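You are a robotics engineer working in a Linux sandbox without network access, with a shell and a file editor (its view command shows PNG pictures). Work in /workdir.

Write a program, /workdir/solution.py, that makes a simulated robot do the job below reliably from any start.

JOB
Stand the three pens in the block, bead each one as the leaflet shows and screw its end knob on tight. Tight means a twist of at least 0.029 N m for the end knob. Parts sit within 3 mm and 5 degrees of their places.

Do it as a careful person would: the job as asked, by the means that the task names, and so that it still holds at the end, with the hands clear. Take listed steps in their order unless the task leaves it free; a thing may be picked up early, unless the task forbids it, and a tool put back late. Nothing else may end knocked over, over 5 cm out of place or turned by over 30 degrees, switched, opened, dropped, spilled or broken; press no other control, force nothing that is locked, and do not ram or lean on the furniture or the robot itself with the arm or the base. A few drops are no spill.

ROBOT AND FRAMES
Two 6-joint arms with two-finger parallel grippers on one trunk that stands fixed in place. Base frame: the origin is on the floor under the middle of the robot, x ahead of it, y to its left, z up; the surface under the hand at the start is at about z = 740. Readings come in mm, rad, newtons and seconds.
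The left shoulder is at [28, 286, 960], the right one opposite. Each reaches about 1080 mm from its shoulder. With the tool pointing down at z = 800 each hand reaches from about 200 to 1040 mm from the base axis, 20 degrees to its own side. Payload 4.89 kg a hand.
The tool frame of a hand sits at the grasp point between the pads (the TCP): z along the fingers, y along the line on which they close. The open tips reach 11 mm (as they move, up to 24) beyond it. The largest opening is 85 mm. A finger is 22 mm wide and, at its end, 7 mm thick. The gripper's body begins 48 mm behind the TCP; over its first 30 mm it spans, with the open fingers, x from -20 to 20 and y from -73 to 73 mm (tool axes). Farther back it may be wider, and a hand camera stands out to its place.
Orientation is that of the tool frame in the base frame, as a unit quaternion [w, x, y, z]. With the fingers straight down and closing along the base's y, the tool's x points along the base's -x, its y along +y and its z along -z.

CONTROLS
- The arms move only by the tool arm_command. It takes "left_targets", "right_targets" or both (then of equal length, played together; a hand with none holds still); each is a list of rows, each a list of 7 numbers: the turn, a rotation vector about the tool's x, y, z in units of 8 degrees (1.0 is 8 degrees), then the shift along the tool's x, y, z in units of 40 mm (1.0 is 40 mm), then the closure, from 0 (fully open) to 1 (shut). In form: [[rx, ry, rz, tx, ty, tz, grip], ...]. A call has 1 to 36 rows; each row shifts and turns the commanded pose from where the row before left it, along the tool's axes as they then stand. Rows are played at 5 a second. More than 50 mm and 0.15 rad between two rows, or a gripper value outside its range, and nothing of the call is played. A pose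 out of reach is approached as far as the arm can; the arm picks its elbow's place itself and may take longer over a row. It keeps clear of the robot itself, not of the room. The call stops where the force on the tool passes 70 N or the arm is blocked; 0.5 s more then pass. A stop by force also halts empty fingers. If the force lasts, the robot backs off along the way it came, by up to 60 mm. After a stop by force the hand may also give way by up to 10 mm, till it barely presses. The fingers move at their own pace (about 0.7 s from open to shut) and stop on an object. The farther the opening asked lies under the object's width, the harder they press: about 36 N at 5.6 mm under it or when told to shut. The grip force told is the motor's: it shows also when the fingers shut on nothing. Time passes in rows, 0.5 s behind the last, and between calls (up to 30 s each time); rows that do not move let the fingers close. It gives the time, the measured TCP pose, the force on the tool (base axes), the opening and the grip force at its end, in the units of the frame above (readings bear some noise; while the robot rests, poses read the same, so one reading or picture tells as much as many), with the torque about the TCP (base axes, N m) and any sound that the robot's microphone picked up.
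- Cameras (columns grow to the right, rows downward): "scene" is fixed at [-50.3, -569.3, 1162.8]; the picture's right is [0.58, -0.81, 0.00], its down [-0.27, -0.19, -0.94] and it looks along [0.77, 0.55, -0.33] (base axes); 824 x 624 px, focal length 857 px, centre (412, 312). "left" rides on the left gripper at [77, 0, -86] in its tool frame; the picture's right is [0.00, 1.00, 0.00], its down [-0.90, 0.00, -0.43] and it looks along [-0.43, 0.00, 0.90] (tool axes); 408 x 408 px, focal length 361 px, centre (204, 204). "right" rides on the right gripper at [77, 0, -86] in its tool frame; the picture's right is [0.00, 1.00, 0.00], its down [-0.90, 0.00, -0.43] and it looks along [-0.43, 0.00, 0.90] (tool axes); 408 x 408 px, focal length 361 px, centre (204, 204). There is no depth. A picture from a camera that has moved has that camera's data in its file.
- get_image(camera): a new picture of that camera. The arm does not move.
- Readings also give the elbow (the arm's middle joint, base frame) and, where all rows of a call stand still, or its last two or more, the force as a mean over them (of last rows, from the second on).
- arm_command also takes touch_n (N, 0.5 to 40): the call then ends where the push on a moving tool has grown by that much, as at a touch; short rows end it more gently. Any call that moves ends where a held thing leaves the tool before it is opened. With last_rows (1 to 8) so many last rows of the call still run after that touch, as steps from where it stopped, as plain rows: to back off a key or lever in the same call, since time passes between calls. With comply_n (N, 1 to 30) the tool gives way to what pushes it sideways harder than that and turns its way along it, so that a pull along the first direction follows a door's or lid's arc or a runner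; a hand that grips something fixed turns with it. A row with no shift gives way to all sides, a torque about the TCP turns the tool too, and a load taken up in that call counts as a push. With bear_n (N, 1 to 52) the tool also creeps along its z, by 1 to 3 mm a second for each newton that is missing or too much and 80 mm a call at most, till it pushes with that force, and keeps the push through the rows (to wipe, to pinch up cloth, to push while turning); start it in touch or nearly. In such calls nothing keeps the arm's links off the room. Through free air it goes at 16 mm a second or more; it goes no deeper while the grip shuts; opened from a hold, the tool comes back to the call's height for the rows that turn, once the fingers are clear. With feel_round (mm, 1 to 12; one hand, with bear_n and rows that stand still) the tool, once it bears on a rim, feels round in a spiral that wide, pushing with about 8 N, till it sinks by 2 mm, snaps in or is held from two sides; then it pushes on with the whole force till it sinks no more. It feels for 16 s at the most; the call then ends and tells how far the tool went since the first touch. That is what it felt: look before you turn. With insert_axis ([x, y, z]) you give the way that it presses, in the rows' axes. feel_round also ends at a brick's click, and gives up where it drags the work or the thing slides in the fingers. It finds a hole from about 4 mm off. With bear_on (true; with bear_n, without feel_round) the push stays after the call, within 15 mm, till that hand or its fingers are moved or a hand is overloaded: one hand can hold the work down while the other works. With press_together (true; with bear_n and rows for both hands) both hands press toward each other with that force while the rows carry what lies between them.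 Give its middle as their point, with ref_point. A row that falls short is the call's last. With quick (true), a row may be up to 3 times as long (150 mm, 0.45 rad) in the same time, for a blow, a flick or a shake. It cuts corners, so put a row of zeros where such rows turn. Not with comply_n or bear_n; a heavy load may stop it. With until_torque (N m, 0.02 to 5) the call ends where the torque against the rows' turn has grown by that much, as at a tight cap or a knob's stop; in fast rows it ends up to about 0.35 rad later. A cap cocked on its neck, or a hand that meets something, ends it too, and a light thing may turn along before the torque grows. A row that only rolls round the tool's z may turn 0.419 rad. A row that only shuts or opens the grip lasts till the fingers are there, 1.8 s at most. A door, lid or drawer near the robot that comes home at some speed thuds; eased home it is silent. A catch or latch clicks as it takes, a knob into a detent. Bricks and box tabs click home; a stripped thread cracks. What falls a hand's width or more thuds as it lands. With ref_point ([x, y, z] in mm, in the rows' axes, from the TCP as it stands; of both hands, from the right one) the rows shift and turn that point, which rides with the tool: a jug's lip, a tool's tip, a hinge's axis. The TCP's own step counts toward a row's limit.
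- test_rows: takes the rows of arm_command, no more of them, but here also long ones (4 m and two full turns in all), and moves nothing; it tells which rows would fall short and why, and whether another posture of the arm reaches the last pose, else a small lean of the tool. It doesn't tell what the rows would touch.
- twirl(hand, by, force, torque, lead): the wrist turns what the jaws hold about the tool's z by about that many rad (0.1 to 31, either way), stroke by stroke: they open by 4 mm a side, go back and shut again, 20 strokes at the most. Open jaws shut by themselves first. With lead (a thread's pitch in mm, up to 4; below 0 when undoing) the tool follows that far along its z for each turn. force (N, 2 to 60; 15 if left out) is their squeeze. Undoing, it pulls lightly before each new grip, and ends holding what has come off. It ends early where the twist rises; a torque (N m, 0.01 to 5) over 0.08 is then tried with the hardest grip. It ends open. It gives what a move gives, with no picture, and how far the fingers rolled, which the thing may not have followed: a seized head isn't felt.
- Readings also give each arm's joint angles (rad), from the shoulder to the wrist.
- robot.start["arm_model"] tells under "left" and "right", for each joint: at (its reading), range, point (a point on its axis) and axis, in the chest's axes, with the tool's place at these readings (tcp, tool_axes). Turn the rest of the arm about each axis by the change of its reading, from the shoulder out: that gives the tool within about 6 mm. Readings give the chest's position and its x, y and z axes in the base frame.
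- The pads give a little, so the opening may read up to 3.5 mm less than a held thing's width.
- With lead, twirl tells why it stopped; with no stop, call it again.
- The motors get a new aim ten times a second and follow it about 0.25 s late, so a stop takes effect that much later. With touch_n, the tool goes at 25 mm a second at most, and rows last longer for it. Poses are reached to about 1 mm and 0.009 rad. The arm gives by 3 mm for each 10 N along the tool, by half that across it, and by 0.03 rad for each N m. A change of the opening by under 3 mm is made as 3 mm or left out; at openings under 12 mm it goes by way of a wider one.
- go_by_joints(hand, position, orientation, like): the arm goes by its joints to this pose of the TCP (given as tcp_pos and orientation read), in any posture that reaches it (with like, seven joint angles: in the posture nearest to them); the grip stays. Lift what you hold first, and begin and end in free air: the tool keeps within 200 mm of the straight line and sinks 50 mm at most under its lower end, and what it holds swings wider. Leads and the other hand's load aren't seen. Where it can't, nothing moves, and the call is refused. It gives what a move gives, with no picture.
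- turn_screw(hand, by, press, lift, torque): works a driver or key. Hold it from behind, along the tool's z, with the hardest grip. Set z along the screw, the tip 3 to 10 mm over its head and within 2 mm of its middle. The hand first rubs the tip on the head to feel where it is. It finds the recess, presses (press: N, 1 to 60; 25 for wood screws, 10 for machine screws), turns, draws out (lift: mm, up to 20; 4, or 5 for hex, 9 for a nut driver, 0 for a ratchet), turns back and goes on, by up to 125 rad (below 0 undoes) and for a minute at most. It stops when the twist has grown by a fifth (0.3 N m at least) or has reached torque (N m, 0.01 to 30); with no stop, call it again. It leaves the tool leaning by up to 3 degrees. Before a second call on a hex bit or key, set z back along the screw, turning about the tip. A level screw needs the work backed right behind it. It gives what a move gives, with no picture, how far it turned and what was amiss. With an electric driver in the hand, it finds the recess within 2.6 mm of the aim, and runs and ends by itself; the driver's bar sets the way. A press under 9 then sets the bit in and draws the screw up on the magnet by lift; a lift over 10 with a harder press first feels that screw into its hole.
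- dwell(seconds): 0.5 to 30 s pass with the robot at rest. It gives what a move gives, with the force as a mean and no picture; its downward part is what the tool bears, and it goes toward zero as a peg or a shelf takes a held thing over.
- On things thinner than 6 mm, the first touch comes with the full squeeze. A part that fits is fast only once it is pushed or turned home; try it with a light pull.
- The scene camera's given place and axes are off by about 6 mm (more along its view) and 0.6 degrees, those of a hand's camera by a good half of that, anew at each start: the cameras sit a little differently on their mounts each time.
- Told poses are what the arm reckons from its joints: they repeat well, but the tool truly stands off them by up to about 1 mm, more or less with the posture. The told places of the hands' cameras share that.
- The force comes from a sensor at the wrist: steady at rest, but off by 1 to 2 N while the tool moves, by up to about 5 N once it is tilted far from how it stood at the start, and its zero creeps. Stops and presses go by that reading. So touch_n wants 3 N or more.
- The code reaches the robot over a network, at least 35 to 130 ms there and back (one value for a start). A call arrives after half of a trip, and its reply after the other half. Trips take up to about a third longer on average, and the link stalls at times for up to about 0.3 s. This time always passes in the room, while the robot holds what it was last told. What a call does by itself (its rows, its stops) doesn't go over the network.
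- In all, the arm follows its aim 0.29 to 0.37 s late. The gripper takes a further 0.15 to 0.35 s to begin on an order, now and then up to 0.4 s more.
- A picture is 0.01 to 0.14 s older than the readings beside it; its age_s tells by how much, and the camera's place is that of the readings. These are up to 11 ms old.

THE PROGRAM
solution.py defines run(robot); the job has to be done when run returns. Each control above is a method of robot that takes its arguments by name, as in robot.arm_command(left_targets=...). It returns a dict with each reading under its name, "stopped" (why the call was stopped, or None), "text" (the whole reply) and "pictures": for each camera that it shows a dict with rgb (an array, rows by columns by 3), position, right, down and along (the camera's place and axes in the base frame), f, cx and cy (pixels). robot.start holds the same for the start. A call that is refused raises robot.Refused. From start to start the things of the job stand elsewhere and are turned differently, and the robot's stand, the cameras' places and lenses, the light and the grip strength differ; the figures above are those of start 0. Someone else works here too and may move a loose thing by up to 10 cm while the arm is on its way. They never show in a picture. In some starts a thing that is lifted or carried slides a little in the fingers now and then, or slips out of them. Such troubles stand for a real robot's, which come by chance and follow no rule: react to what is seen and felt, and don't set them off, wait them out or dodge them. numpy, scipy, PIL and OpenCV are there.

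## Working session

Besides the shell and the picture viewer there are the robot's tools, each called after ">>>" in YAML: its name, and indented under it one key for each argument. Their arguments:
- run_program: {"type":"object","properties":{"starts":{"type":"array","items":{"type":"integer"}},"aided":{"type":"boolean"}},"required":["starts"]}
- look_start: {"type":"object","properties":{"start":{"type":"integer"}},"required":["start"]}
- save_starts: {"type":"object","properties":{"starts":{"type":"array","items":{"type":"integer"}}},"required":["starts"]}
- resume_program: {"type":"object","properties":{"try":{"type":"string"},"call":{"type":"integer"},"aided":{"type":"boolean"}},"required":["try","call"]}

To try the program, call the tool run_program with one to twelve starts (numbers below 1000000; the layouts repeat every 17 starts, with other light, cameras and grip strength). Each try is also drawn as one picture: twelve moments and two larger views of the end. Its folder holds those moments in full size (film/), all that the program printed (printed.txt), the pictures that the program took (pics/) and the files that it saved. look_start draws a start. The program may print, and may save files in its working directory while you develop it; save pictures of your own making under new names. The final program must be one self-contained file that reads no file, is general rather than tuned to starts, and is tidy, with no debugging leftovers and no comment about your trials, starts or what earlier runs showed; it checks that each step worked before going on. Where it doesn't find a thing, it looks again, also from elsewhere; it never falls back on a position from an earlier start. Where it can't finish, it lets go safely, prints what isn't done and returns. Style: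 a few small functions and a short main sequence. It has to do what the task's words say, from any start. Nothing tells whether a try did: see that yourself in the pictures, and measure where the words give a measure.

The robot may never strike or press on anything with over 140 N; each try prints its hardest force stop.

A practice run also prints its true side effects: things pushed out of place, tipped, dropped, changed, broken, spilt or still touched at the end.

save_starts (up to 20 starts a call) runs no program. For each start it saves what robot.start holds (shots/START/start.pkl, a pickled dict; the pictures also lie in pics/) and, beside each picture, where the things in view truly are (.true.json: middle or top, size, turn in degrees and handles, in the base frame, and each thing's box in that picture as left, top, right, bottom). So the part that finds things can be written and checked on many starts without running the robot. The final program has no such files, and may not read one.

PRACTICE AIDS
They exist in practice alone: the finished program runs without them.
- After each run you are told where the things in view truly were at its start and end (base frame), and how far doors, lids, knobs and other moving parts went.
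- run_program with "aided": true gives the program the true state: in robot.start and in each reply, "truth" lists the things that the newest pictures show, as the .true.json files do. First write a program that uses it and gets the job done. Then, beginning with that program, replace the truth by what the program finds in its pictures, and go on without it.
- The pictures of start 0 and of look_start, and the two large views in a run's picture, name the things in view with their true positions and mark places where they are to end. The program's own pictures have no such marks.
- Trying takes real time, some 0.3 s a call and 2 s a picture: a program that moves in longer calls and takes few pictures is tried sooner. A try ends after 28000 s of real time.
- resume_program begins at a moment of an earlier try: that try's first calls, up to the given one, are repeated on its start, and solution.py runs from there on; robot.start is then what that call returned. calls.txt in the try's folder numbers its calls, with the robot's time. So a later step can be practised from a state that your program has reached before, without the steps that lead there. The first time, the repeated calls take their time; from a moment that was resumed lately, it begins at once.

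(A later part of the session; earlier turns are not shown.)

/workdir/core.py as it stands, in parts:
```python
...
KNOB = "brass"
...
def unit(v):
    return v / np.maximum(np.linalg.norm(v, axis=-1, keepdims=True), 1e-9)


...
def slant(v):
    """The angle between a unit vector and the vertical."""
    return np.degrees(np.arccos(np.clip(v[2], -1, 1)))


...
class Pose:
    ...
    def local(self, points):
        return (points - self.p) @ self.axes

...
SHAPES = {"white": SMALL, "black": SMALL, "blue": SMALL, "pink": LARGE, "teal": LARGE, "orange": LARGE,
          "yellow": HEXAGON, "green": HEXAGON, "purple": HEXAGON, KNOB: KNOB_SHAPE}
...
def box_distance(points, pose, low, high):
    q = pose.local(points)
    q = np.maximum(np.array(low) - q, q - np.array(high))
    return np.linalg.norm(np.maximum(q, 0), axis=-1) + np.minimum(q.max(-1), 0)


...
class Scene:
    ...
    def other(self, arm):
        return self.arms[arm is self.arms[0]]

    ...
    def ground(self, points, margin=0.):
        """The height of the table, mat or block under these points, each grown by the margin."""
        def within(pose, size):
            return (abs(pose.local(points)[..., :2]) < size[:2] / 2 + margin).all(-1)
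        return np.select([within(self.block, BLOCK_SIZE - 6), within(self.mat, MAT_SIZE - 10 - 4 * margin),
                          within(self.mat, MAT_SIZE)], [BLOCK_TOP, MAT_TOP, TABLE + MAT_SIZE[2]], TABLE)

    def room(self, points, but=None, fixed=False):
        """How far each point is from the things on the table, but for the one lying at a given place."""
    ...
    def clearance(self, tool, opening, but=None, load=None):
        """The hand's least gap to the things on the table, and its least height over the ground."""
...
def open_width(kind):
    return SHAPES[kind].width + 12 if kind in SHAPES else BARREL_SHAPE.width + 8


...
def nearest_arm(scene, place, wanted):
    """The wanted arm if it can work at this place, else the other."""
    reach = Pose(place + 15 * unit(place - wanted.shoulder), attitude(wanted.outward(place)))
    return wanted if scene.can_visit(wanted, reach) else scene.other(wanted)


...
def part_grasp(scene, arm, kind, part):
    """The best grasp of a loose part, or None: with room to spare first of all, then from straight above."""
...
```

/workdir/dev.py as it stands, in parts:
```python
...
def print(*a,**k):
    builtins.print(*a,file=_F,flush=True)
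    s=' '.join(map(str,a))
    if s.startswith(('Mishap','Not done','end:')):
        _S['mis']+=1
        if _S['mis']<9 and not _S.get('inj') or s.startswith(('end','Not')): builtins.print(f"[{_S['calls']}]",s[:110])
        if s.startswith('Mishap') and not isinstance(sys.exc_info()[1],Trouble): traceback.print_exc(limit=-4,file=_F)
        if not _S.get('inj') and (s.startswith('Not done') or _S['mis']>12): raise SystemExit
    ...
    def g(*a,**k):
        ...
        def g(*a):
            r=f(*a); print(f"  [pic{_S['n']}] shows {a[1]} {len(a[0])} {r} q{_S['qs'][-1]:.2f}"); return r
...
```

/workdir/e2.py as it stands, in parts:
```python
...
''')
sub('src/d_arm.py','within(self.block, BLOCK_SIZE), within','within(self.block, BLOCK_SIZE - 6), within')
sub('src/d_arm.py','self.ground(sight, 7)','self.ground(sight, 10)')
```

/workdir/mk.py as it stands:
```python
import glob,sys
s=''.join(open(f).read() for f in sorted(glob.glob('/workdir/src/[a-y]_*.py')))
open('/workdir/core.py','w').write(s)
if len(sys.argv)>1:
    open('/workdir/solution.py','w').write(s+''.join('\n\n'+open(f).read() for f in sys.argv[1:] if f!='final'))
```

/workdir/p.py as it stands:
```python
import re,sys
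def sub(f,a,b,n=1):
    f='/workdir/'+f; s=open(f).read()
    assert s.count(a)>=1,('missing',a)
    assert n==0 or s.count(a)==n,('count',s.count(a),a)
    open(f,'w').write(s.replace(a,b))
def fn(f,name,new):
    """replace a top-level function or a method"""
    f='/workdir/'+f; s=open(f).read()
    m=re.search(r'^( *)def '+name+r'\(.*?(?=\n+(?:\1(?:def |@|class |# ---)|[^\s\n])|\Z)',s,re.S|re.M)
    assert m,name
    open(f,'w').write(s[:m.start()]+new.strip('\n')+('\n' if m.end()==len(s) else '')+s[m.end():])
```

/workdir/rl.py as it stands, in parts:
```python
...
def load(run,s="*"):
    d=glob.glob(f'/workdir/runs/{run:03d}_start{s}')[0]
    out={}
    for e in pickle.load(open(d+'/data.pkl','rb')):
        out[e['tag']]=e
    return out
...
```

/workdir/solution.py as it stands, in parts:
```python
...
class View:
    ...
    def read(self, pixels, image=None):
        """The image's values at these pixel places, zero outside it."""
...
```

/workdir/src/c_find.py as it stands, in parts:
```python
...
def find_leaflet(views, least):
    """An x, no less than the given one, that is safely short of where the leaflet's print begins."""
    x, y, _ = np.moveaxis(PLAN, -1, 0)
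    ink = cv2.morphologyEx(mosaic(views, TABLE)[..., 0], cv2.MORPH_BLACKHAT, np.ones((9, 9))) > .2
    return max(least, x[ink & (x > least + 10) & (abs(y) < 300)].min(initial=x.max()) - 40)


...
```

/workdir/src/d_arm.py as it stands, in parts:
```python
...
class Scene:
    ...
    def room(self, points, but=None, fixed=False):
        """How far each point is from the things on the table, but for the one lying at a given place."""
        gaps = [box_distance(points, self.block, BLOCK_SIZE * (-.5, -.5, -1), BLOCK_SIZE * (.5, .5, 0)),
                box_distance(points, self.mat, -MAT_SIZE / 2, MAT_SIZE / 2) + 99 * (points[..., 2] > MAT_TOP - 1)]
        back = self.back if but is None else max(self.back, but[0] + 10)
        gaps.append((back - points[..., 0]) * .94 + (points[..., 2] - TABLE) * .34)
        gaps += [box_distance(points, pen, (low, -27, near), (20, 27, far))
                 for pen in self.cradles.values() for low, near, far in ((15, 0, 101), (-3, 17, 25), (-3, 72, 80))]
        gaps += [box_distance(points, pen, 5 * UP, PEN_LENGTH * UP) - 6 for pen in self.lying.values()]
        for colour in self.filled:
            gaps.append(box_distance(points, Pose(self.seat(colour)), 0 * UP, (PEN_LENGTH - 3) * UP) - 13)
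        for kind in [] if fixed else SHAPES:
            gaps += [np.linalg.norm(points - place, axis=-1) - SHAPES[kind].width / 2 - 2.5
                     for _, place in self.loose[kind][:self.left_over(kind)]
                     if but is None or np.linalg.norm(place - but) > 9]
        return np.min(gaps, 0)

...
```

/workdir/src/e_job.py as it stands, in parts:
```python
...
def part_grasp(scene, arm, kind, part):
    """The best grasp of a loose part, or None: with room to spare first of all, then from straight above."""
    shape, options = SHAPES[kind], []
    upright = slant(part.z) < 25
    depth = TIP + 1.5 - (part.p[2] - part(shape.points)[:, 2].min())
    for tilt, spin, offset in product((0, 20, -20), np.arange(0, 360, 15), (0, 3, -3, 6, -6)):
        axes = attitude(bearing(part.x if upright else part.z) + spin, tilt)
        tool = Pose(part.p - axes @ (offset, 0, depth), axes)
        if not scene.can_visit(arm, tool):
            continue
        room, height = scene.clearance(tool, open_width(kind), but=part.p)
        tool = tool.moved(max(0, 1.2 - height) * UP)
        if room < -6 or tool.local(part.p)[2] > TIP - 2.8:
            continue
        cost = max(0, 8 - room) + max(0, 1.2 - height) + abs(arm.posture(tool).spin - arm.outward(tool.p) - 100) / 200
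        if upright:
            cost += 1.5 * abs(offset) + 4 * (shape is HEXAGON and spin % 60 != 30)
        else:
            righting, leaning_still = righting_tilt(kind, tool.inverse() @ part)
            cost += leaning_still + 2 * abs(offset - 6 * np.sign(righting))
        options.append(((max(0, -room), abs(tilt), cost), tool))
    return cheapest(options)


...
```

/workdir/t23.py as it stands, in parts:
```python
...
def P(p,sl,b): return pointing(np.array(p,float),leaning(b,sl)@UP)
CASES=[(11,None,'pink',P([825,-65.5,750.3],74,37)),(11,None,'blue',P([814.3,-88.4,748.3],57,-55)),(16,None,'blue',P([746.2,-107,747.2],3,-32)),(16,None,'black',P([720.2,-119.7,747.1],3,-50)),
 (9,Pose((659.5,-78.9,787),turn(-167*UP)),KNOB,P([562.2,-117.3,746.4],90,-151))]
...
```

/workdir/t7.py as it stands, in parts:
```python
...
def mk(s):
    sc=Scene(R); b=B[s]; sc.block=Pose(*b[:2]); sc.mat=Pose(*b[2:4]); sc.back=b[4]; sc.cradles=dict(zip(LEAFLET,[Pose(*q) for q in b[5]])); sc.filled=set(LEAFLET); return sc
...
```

View /workdir/v/a.png

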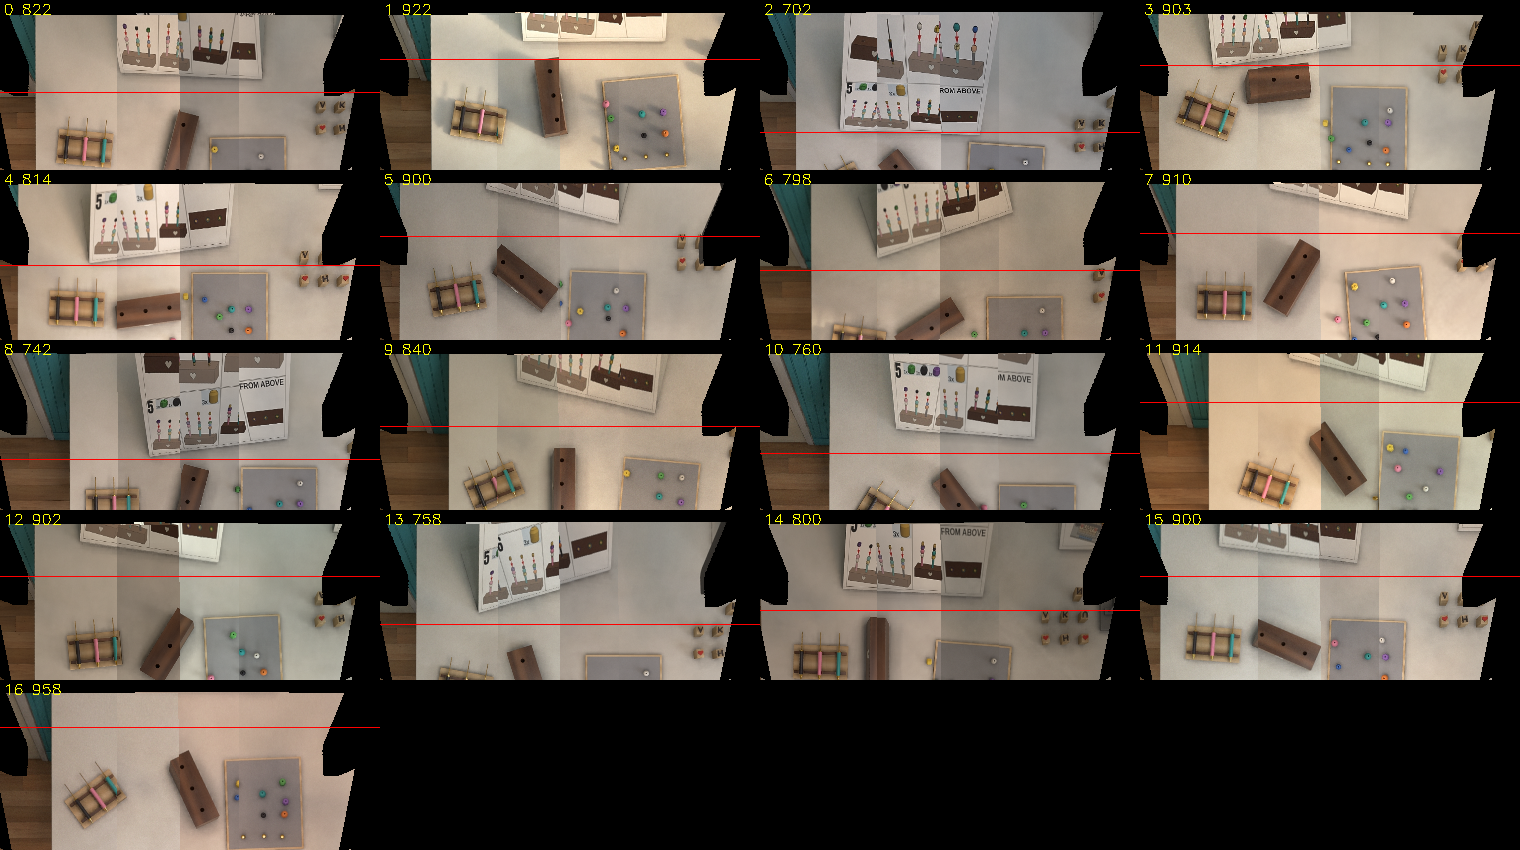

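```bash
cd /workdir && sed -i 's/.min(initial=x.max()) - 40)/.min(initial=x.max()) - 28)/' src/c_find.py && python mk.py && nproc && cat > t26.py <<'E'
from t23 import *
from multiprocessing import Pool
BK=pickle.load(open('backs.pkl','rb'))
def scene(s):
    sc=mk(s); sc.back=BK[s]+12*(BK[s]>sc.back+1); return sc
def grasp(sc,k,p):
    w=nearest_arm(sc,p.p,sc.arms[1])
    for arm in (w,sc.other(w)):
        if t:=part_grasp(sc,arm,k,p): return arm,t,sc.clearance(t,open_width(k),p.p)
def one(i):
    rng=np.random.default_rng(i); s=i%17; sc=scene(s); k=rng.choice(['blue','pink','green',KNOB]); r=SHAPES[k].width/2
    while 1:
        q=rng.uniform(-1,1,3)*(150,90,0); d=box_distance(q,Pose((0,0,0)),(-95,-35.5,-9),(95,35.5,9))
        if d<r and d>-5:
            q=q+unit(q-np.clip(q,(-90,-30,0),(90,30,0)))*(r-d); d=r
        if d>=r and d<50:
            p=sc.block(q); p[2]=sc.ground(p)+r
            if p[2]<770 and sc.room(p[None],fixed=True)[0]>r-3: break
    part=P(p,rng.choice([0,90]),rng.uniform(0,360)); g=grasp(sc,k,part)
    return s,k,round(d-r),np.round(q[:2]).tolist(),round(sc.back-p[0]),g and round(g[2][0],1)
if __name__=='__main__':
    for s,b,k,p in CASES:
        sc=scene(s); sc.block=b or sc.block; g=grasp(sc,k,p); print(s,k,g and (g[0].name,round(slant(-g[1].z)),np.round(g[1].local(p.p),1),np.round(g[2],1)))
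    R_=Pool(4).map(one,range(240))
    print(len(R_),'none',sum(r[-1] is None for r in R_),'neg',sum(r[-1] is not None and r[-1]<-1 for r in R_))
    for r in R_:
        if r[-1] is None or r[-1]<-1: print(r)
E
time OMP_NUM_THREADS=1 python t26.py
```

```text
2
11 pink ('right', 20, array([ 3.2,  0. , 16.1]), array([1.1, 1.2]))
11 blue ('right', 0, array([-6. , -0. , 17.6]), array([1.2, 2.6]))
16 blue None
16 black ('right', 0, array([ 6. ,  0. , 18.4]), array([-3.2,  1.2]))
9 brass ('left', 0, array([ 6. , -0. , 19.6]), array([-5.5,  2.4]))
240 none 27 neg 24
(1, np.str_('pink'), 0, [87.0, -45.0], 32, None)
(6, np.str_('pink'), 0, [-51.0, 45.0], 174, np.float64(-2.0))
(8, np.str_('green'), 7, [111.0, -20.0], 26, np.float64(-3.6))
(14, np.str_('blue'), 0, [-42.0, 43.0], 104, None)
(15, np.str_('brass'), 0, [101.0, -28.0], 287, np.float64(-5.3))
(0, np.str_('green'), 0, [-104.0, 10.0], 81, np.float64(-5.4))
(1, np.str_('brass'), 0, [65.0, -41.0], 54, None)
(3, np.str_('brass'), 27, [-12.0, -68.0], 1, None)
(4, np.str_('pink'), 0, [32.0, 45.0], 96, np.float64(-3.1))
(12, np.str_('brass'), 7, [108.0, 24.0], 126, np.float64(-2.9))
(4, np.str_('blue'), 0, [-75.0, 43.0], 112, None)
(11, np.str_('brass'), 6, [9.0, 47.0], 215, np.float64(-2.5))
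(16, np.str_('brass'), 0, [101.0, 9.0], 305, None)
(16, np.str_('brass'), 11, [-112.0, 3.0], 115, None)
(2, np.str_('green'), 0, [67.0, -44.0], 69, None)
(3, np.str_('brass'), 6, [8.0, 47.0], 118, None)
(4, np.str_('brass'), 0, [65.0, -41.0], 177, None)
(5, np.str_('brass'), 0, [-59.0, -42.0], 147, None)
(6, np.str_('blue'), 0, [6.0, 43.0], 145, None)
(11, np.str_('blue'), 35, [-124.0, -67.0], 258, None)
(16, np.str_('green'), 18, [120.0, 45.0], 307, None)
(1, np.str_('brass'), 0, [-101.0, 21.0], 227, None)
(4, np.str_('brass'), 0, [81.0, 42.0], 93, None)
(7, np.str_('pink'), 11, [-104.0, -54.0], 8, np.float64(-3.4))
(11, np.str_('brass'), 0, [10.0, 41.0], 211, None)
(15, np.str_('brass'), 0, [29.0, -41.0], 271, None)
(3, np.str_('pink'), 8, [-31.0, -53.0], 14, None)
(9, np.str_('pink'), 0, [-105.0, 1.0], 81, np.float64(-5.0))
(14, np.str_('blue'), 0, [14.0, -43.0], 158, np.float64(-1.1))
(15, np.str_('blue'), 0, [-103.0, 19.0], 165, None)
(3, np.str_('brass'), 0, [-101.0, -22.0], 38, None)
(15, np.str_('brass'), 12, [-59.0, 53.0], 150, np.float64(-4.6))
(3, np.str_('pink'), 19, [23.0, -64.0], 8, np.float64(-4.5))
(12, np.str_('blue'), 0, [15.0, 43.0], 196, None)
(15, np.str_('green'), 0, [-42.0, 44.0], 165, np.float64(-3.4))
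(2, np.str_('blue'), 0, [103.0, -25.0], 54, np.float64(-4.3))
(3, np.str_('brass'), 5, [-73.0, 46.0], 108, np.float64(-5.0))
(8, np.str_('brass'), 6, [67.0, -47.0], 76, np.float64(-2.5))
(13, np.str_('brass'), 0, [-100.0, 38.0], 66, np.float64(-2.6))
(1, np.str_('brass'), 0, [101.0, 9.0], 25, None)
(3, np.str_('brass'), 0, [2.0, -41.0], 29, None)
(10, np.str_('blue'), 0, [-103.0, 5.0], 249, None)
(11, np.str_('green'), 12, [116.0, 8.0], 105, np.float64(-1.6))
(12, np.str_('brass'), 0, [87.0, -41.0], 178, np.float64(-3.3))
(6, np.str_('green'), 0, [-74.0, 44.0], 187, np.float64(-3.2))
(2, np.str_('green'), 33, [117.0, -71.0], 14, np.float64(-4.5))
(4, np.str_('brass'), 11, [55.0, -53.0], 190, np.float64(-4.7))
(16, np.str_('brass'), 30, [-96.0, 71.0], 100, np.float64(-2.7))
(7, np.str_('green'), 0, [75.0, -44.0], 168, np.float64(-1.2))
(11, np.str_('green'), 0, [-40.0, -44.0], 203, None)
(1, np.str_('brass'), 0, [-77.0, 41.0], 206, None)
real	2m16.257s
user	4m4.408s
sys	0m0.387s
```

```bash
cd /workdir && sed -i 's/product((0, 20, -20), np.arange(0, 360, 15), (0, 3, -3, 6, -6))/product((0, 10, -10, 20, -20), np.arange(0, 360, 15), (0, 3, -3, 6, -6))/' src/e_job.py && python mk.py && sed -i 's/Pool(4)/Pool(2)/' t26.py && time OMP_NUM_THREADS=1 python t26.py
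```

```text
11 pink ('right', 10, array([-5.8, -0. , 16.7]), array([0.5, 1.2]))
11 blue ('right', 0, array([-6. , -0. , 17.6]), array([1.2, 2.6]))
16 blue ('right', 10, array([ 5.7,  0. , 20.1]), array([-0.2,  1.2]))
16 black ('right', 0, array([ 6. ,  0. , 18.4]), array([-3.2,  1.2]))
9 brass ('left', 0, array([ 6. , -0. , 19.6]), array([-5.5,  2.4]))
240 none 20 neg 27
(1, np.str_('pink'), 0, [87.0, -45.0], 32, None)
(6, np.str_('pink'), 0, [-51.0, 45.0], 174, np.float64(-2.0))
(8, np.str_('green'), 7, [111.0, -20.0], 26, np.float64(-3.6))
(14, np.str_('blue'), 0, [-42.0, 43.0], 104, np.float64(-2.5))
(15, np.str_('brass'), 0, [101.0, -28.0], 287, np.float64(-5.3))
(0, np.str_('green'), 0, [-104.0, 10.0], 81, np.float64(-5.4))
(1, np.str_('brass'), 0, [65.0, -41.0], 54, None)
(3, np.str_('brass'), 27, [-12.0, -68.0], 1, np.float64(-4.3))
(4, np.str_('blue'), 0, [-75.0, 43.0], 112, np.float64(-3.6))
(11, np.str_('brass'), 6, [9.0, 47.0], 215, np.float64(-2.5))
(16, np.str_('brass'), 0, [101.0, 9.0], 305, None)
(16, np.str_('brass'), 11, [-112.0, 3.0], 115, None)
(2, np.str_('green'), 0, [67.0, -44.0], 69, np.float64(-4.2))
(3, np.str_('brass'), 6, [8.0, 47.0], 118, np.float64(-3.5))
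(4, np.str_('brass'), 0, [65.0, -41.0], 177, None)
(5, np.str_('brass'), 0, [-59.0, -42.0], 147, None)
(6, np.str_('blue'), 0, [6.0, 43.0], 145, None)
(11, np.str_('blue'), 35, [-124.0, -67.0], 258, None)
(16, np.str_('green'), 18, [120.0, 45.0], 307, None)
(1, np.str_('brass'), 0, [-101.0, 21.0], 227, None)
(4, np.str_('brass'), 0, [81.0, 42.0], 93, None)
(7, np.str_('pink'), 11, [-104.0, -54.0], 8, np.float64(-3.4))
(11, np.str_('brass'), 0, [10.0, 41.0], 211, None)
(15, np.str_('brass'), 0, [29.0, -41.0], 271, None)
(3, np.str_('pink'), 8, [-31.0, -53.0], 14, np.float64(-4.0))
(9, np.str_('pink'), 0, [-105.0, 1.0], 81, np.float64(-5.0))
(14, np.str_('blue'), 0, [14.0, -43.0], 158, np.float64(-1.1))
(15, np.str_('blue'), 0, [-103.0, 19.0], 165, None)
(3, np.str_('brass'), 0, [-101.0, -22.0], 38, None)
(15, np.str_('brass'), 12, [-59.0, 53.0], 150, np.float64(-4.6))
(3, np.str_('pink'), 19, [23.0, -64.0], 8, np.float64(-1.8))
(12, np.str_('blue'), 0, [15.0, 43.0], 196, None)
(15, np.str_('green'), 0, [-42.0, 44.0], 165, np.float64(-1.7))
(2, np.str_('blue'), 0, [103.0, -25.0], 54, np.float64(-1.6))
(3, np.str_('brass'), 5, [-73.0, 46.0], 108, np.float64(-5.3))
(8, np.str_('brass'), 6, [67.0, -47.0], 76, np.float64(-2.5))
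(13, np.str_('brass'), 0, [-100.0, 38.0], 66, np.float64(-2.6))
(1, np.str_('brass'), 0, [101.0, 9.0], 25, None)
(3, np.str_('brass'), 0, [2.0, -41.0], 29, None)
(10, np.str_('blue'), 0, [-103.0, 5.0], 249, None)
(11, np.str_('green'), 12, [116.0, 8.0], 105, np.float64(-1.6))
(12, np.str_('brass'), 0, [87.0, -41.0], 178, np.float64(-3.3))
(6, np.str_('green'), 0, [-74.0, 44.0], 187, np.float64(-3.2))
(16, np.str_('brass'), 30, [-96.0, 71.0], 100, np.float64(-2.7))
(7, np.str_('green'), 0, [75.0, -44.0], 168, np.float64(-1.2))
(11, np.str_('green'), 0, [-40.0, -44.0], 203, np.float64(-1.5))
(1, np.str_('brass'), 0, [-77.0, 41.0], 206, None)
real	2m24.199s
user	4m39.271s
sys	0m0.128s
```

```bash
cd /workdir && cat > t27.py <<'E'
from t26 import *
for s,k,q in ((11,'blue',(-124,-67)),(16,'green',(120,45)),(16,KNOB,(-112,3)),(10,'blue',(-103,5)),(12,'blue',(15,43.4))):
    sc=scene(s); p=sc.block(np.r_[q,0.]); p[2]=sc.ground(p)+SHAPES[k].width/2
    print(s,np.round(p),'mat local',np.round(sc.mat.local(p)))
    why(sc,k,P(p,0,0),(0,10,-10))
E
python t27.py | sed 's/np.float64//g' | grep -v "^   left"
```

```text
11 [ 666. -195.  748.] mat local [  25. -117.   -0.]
blue back 924 local [-124.   -67.   -39.1] blockx 35
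   right 0 {'shallow': 110, 'reach': 10} (-50, (-2.8), (-4.9))
   right 10 {'shallow': 106, 'reach': 14} (-50, (-1.8), (-8.0))
   right -10 {'shallow': 110, 'reach': 10} (-50, (-1.8), (-8.0))
16 [ 663. -148.  749.] mat local [-58. 119.   1.]
green back 970 local [120.   45.  -38.3] blockx -155
   right 0 {'shallow': 105, 'reach': 15} (-50, (-1.5), (-5.5))
   right 10 {'shallow': 105, 'reach': 15} (-50, (-1.2), (-6.3))
   right -10 {'shallow': 105, 'reach': 15} (-50, (-1.2), (-6.3))
16 [856. -12. 746.] mat local [138. 250.  -2.]
brass back 970 local [-112.     3.   -41.1] blockx -155
   right 0 {'visit': 85, 'shallow': 20, 'reach': 15} (-50, (-6.2), (-15.2))
   right 10 {'shallow': 59, 'visit': 19, 'reach': 42} (-50, (-7.2), (-23.4))
   right -10 {'reach': 57, 'visit': 19, 'shallow': 44} (-50, (-11.1), (-41.1))
10 [ 523. -135.  748.] mat local [  12. -173.   -0.]
blue back 772 local [-103.     5.   -39.1] blockx 37
   right 0 {'shallow': 105, 'reach': 15} (-50, (-8.1), (-31.9))
   right 10 {'shallow': 103, 'room': 2, 'reach': 15} ((-7.4), 30, -6)
   right -10 {'shallow': 104, 'reach': 15, 'room': 1} ((-7.3), 225, 6)
12 [718.  44. 748.] mat local [ 90. 252.  -0.]
blue back 914 local [ 15.   43.4 -39.1] blockx -31
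   right 0 {'shallow': 103, 'room': 2, 'reach': 15} ((-1.7), 60, 6)
   right 10 {'shallow': 104, 'reach': 15, 'room': 1} ((-3.9), 240, -6)
   right -10 {'shallow': 109, 'room': 1, 'reach': 10} ((-11.6), 60, 6)
```

```bash
cd /workdir && cat > e3.py <<'E'
from p import *
sub('src/d_arm.py','''"""How far each point is from the things on the table, but for the one lying at a given place."""''',
'''"""How far each point is from the things on the table, but for the part at a given place, or all loose parts."""''')
E
python e3.py; python mk.py final; awk 'length>120{print FILENAME": "FNR": "length}' solution.py; python -m pyflakes solution.py 2>&1 | head; python - <<'E'
import re,ast
s=open('/workdir/solution.py').read(); t=ast.parse(s)
names=[n.name for n in ast.walk(t) if isinstance(n,(ast.FunctionDef,ast.ClassDef))]+[x.id for n in t.body if isinstance(n,ast.Assign) for tg in n.targets for x in ast.walk(tg) if isinstance(x,ast.Name)]+[a.asname or a.name for n in t.body if isinstance(n,(ast.Import,ast.ImportFrom)) for a in n.names]
print('unused',[n for n in names if len(re.findall(r'\b'+n+r'\b',s))<2])
print('longest',sorted(((n.end_lineno-n.lineno+1,n.name) for n in ast.walk(t) if isinstance(n,ast.FunctionDef)),reverse=True)[:6])
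print(re.findall(r'.*(?:open\(|truth|pickle|trial|debug|TODO).*',s))
E
grep -n "print(" solution.py; wc -l solution.py
```

```text
python3.13: No module named pyflakes
unused ['__call__', '__matmul__']
longest [(22, 'part_grasp'), (21, 'turn_tight'), (21, 'fit_outline'), (19, 'take'), (19, 'screw_knob'), (18, 'thread_part')]
[]
1376:            print(f"Mishap: {mishap}")
1396:            print(f"Not done: {words}.")
1400 solution.py
```

```bash
cd /workdir && mkdir -p src_031 && cp src/*.py src_031/ && cp solution.py solution_031.py && md5sum solution.py && tail -42 solution.py
```

```text
921505063f499baaf39c4bf2b61323d1  solution.py

def achieve(scene, step, check, *what):
    """Do a step and check it. After a mishap, clear the hands, look at everything anew and try again."""
    for round_ in range(10):
        try:
            if round_:
                withdraw(scene)
                with suppress(Trouble):
                    check(scene, *what)
                    return True
            if round_ or not scene.cradles:
                survey(scene)
            step(scene, *what)
            check(scene, *what)
            return True
        except Exception as mishap:
            scene.mishaps += 1
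            print(f"Mishap: {mishap}")
    return False


def steps():
    """The job in the leaflet's order, as (words, step, check, pen colour, ...)."""
    for colour in LEAFLET:
        yield f"stand the {colour} pen in the block", stand_pen, check_pen, colour
    for layer, (colour, beads) in product(range(3), LEAFLET.items()):
        yield f"thread the {beads[layer]} bead on the {colour} pen", thread_part, check_part, colour, beads[layer]
    for colour in LEAFLET:
        yield f"put a knob on the {colour} pen", thread_part, check_part, colour, KNOB
        yield f"screw the {colour} pen's knob tight", screw_knob, check_knob, colour


def run(robot):
    scene, given_up = Scene(robot), set()
    for words, step, check, colour, *part in steps():
        if colour in given_up or not achieve(scene, step, check, colour, *part):
            given_up.add(colour)
            print(f"Not done: {words}.")
    with suppress(Trouble, robot.Refused):
        withdraw(scene)
        for arm in scene.arms:
            arm.go(arm.start)
```

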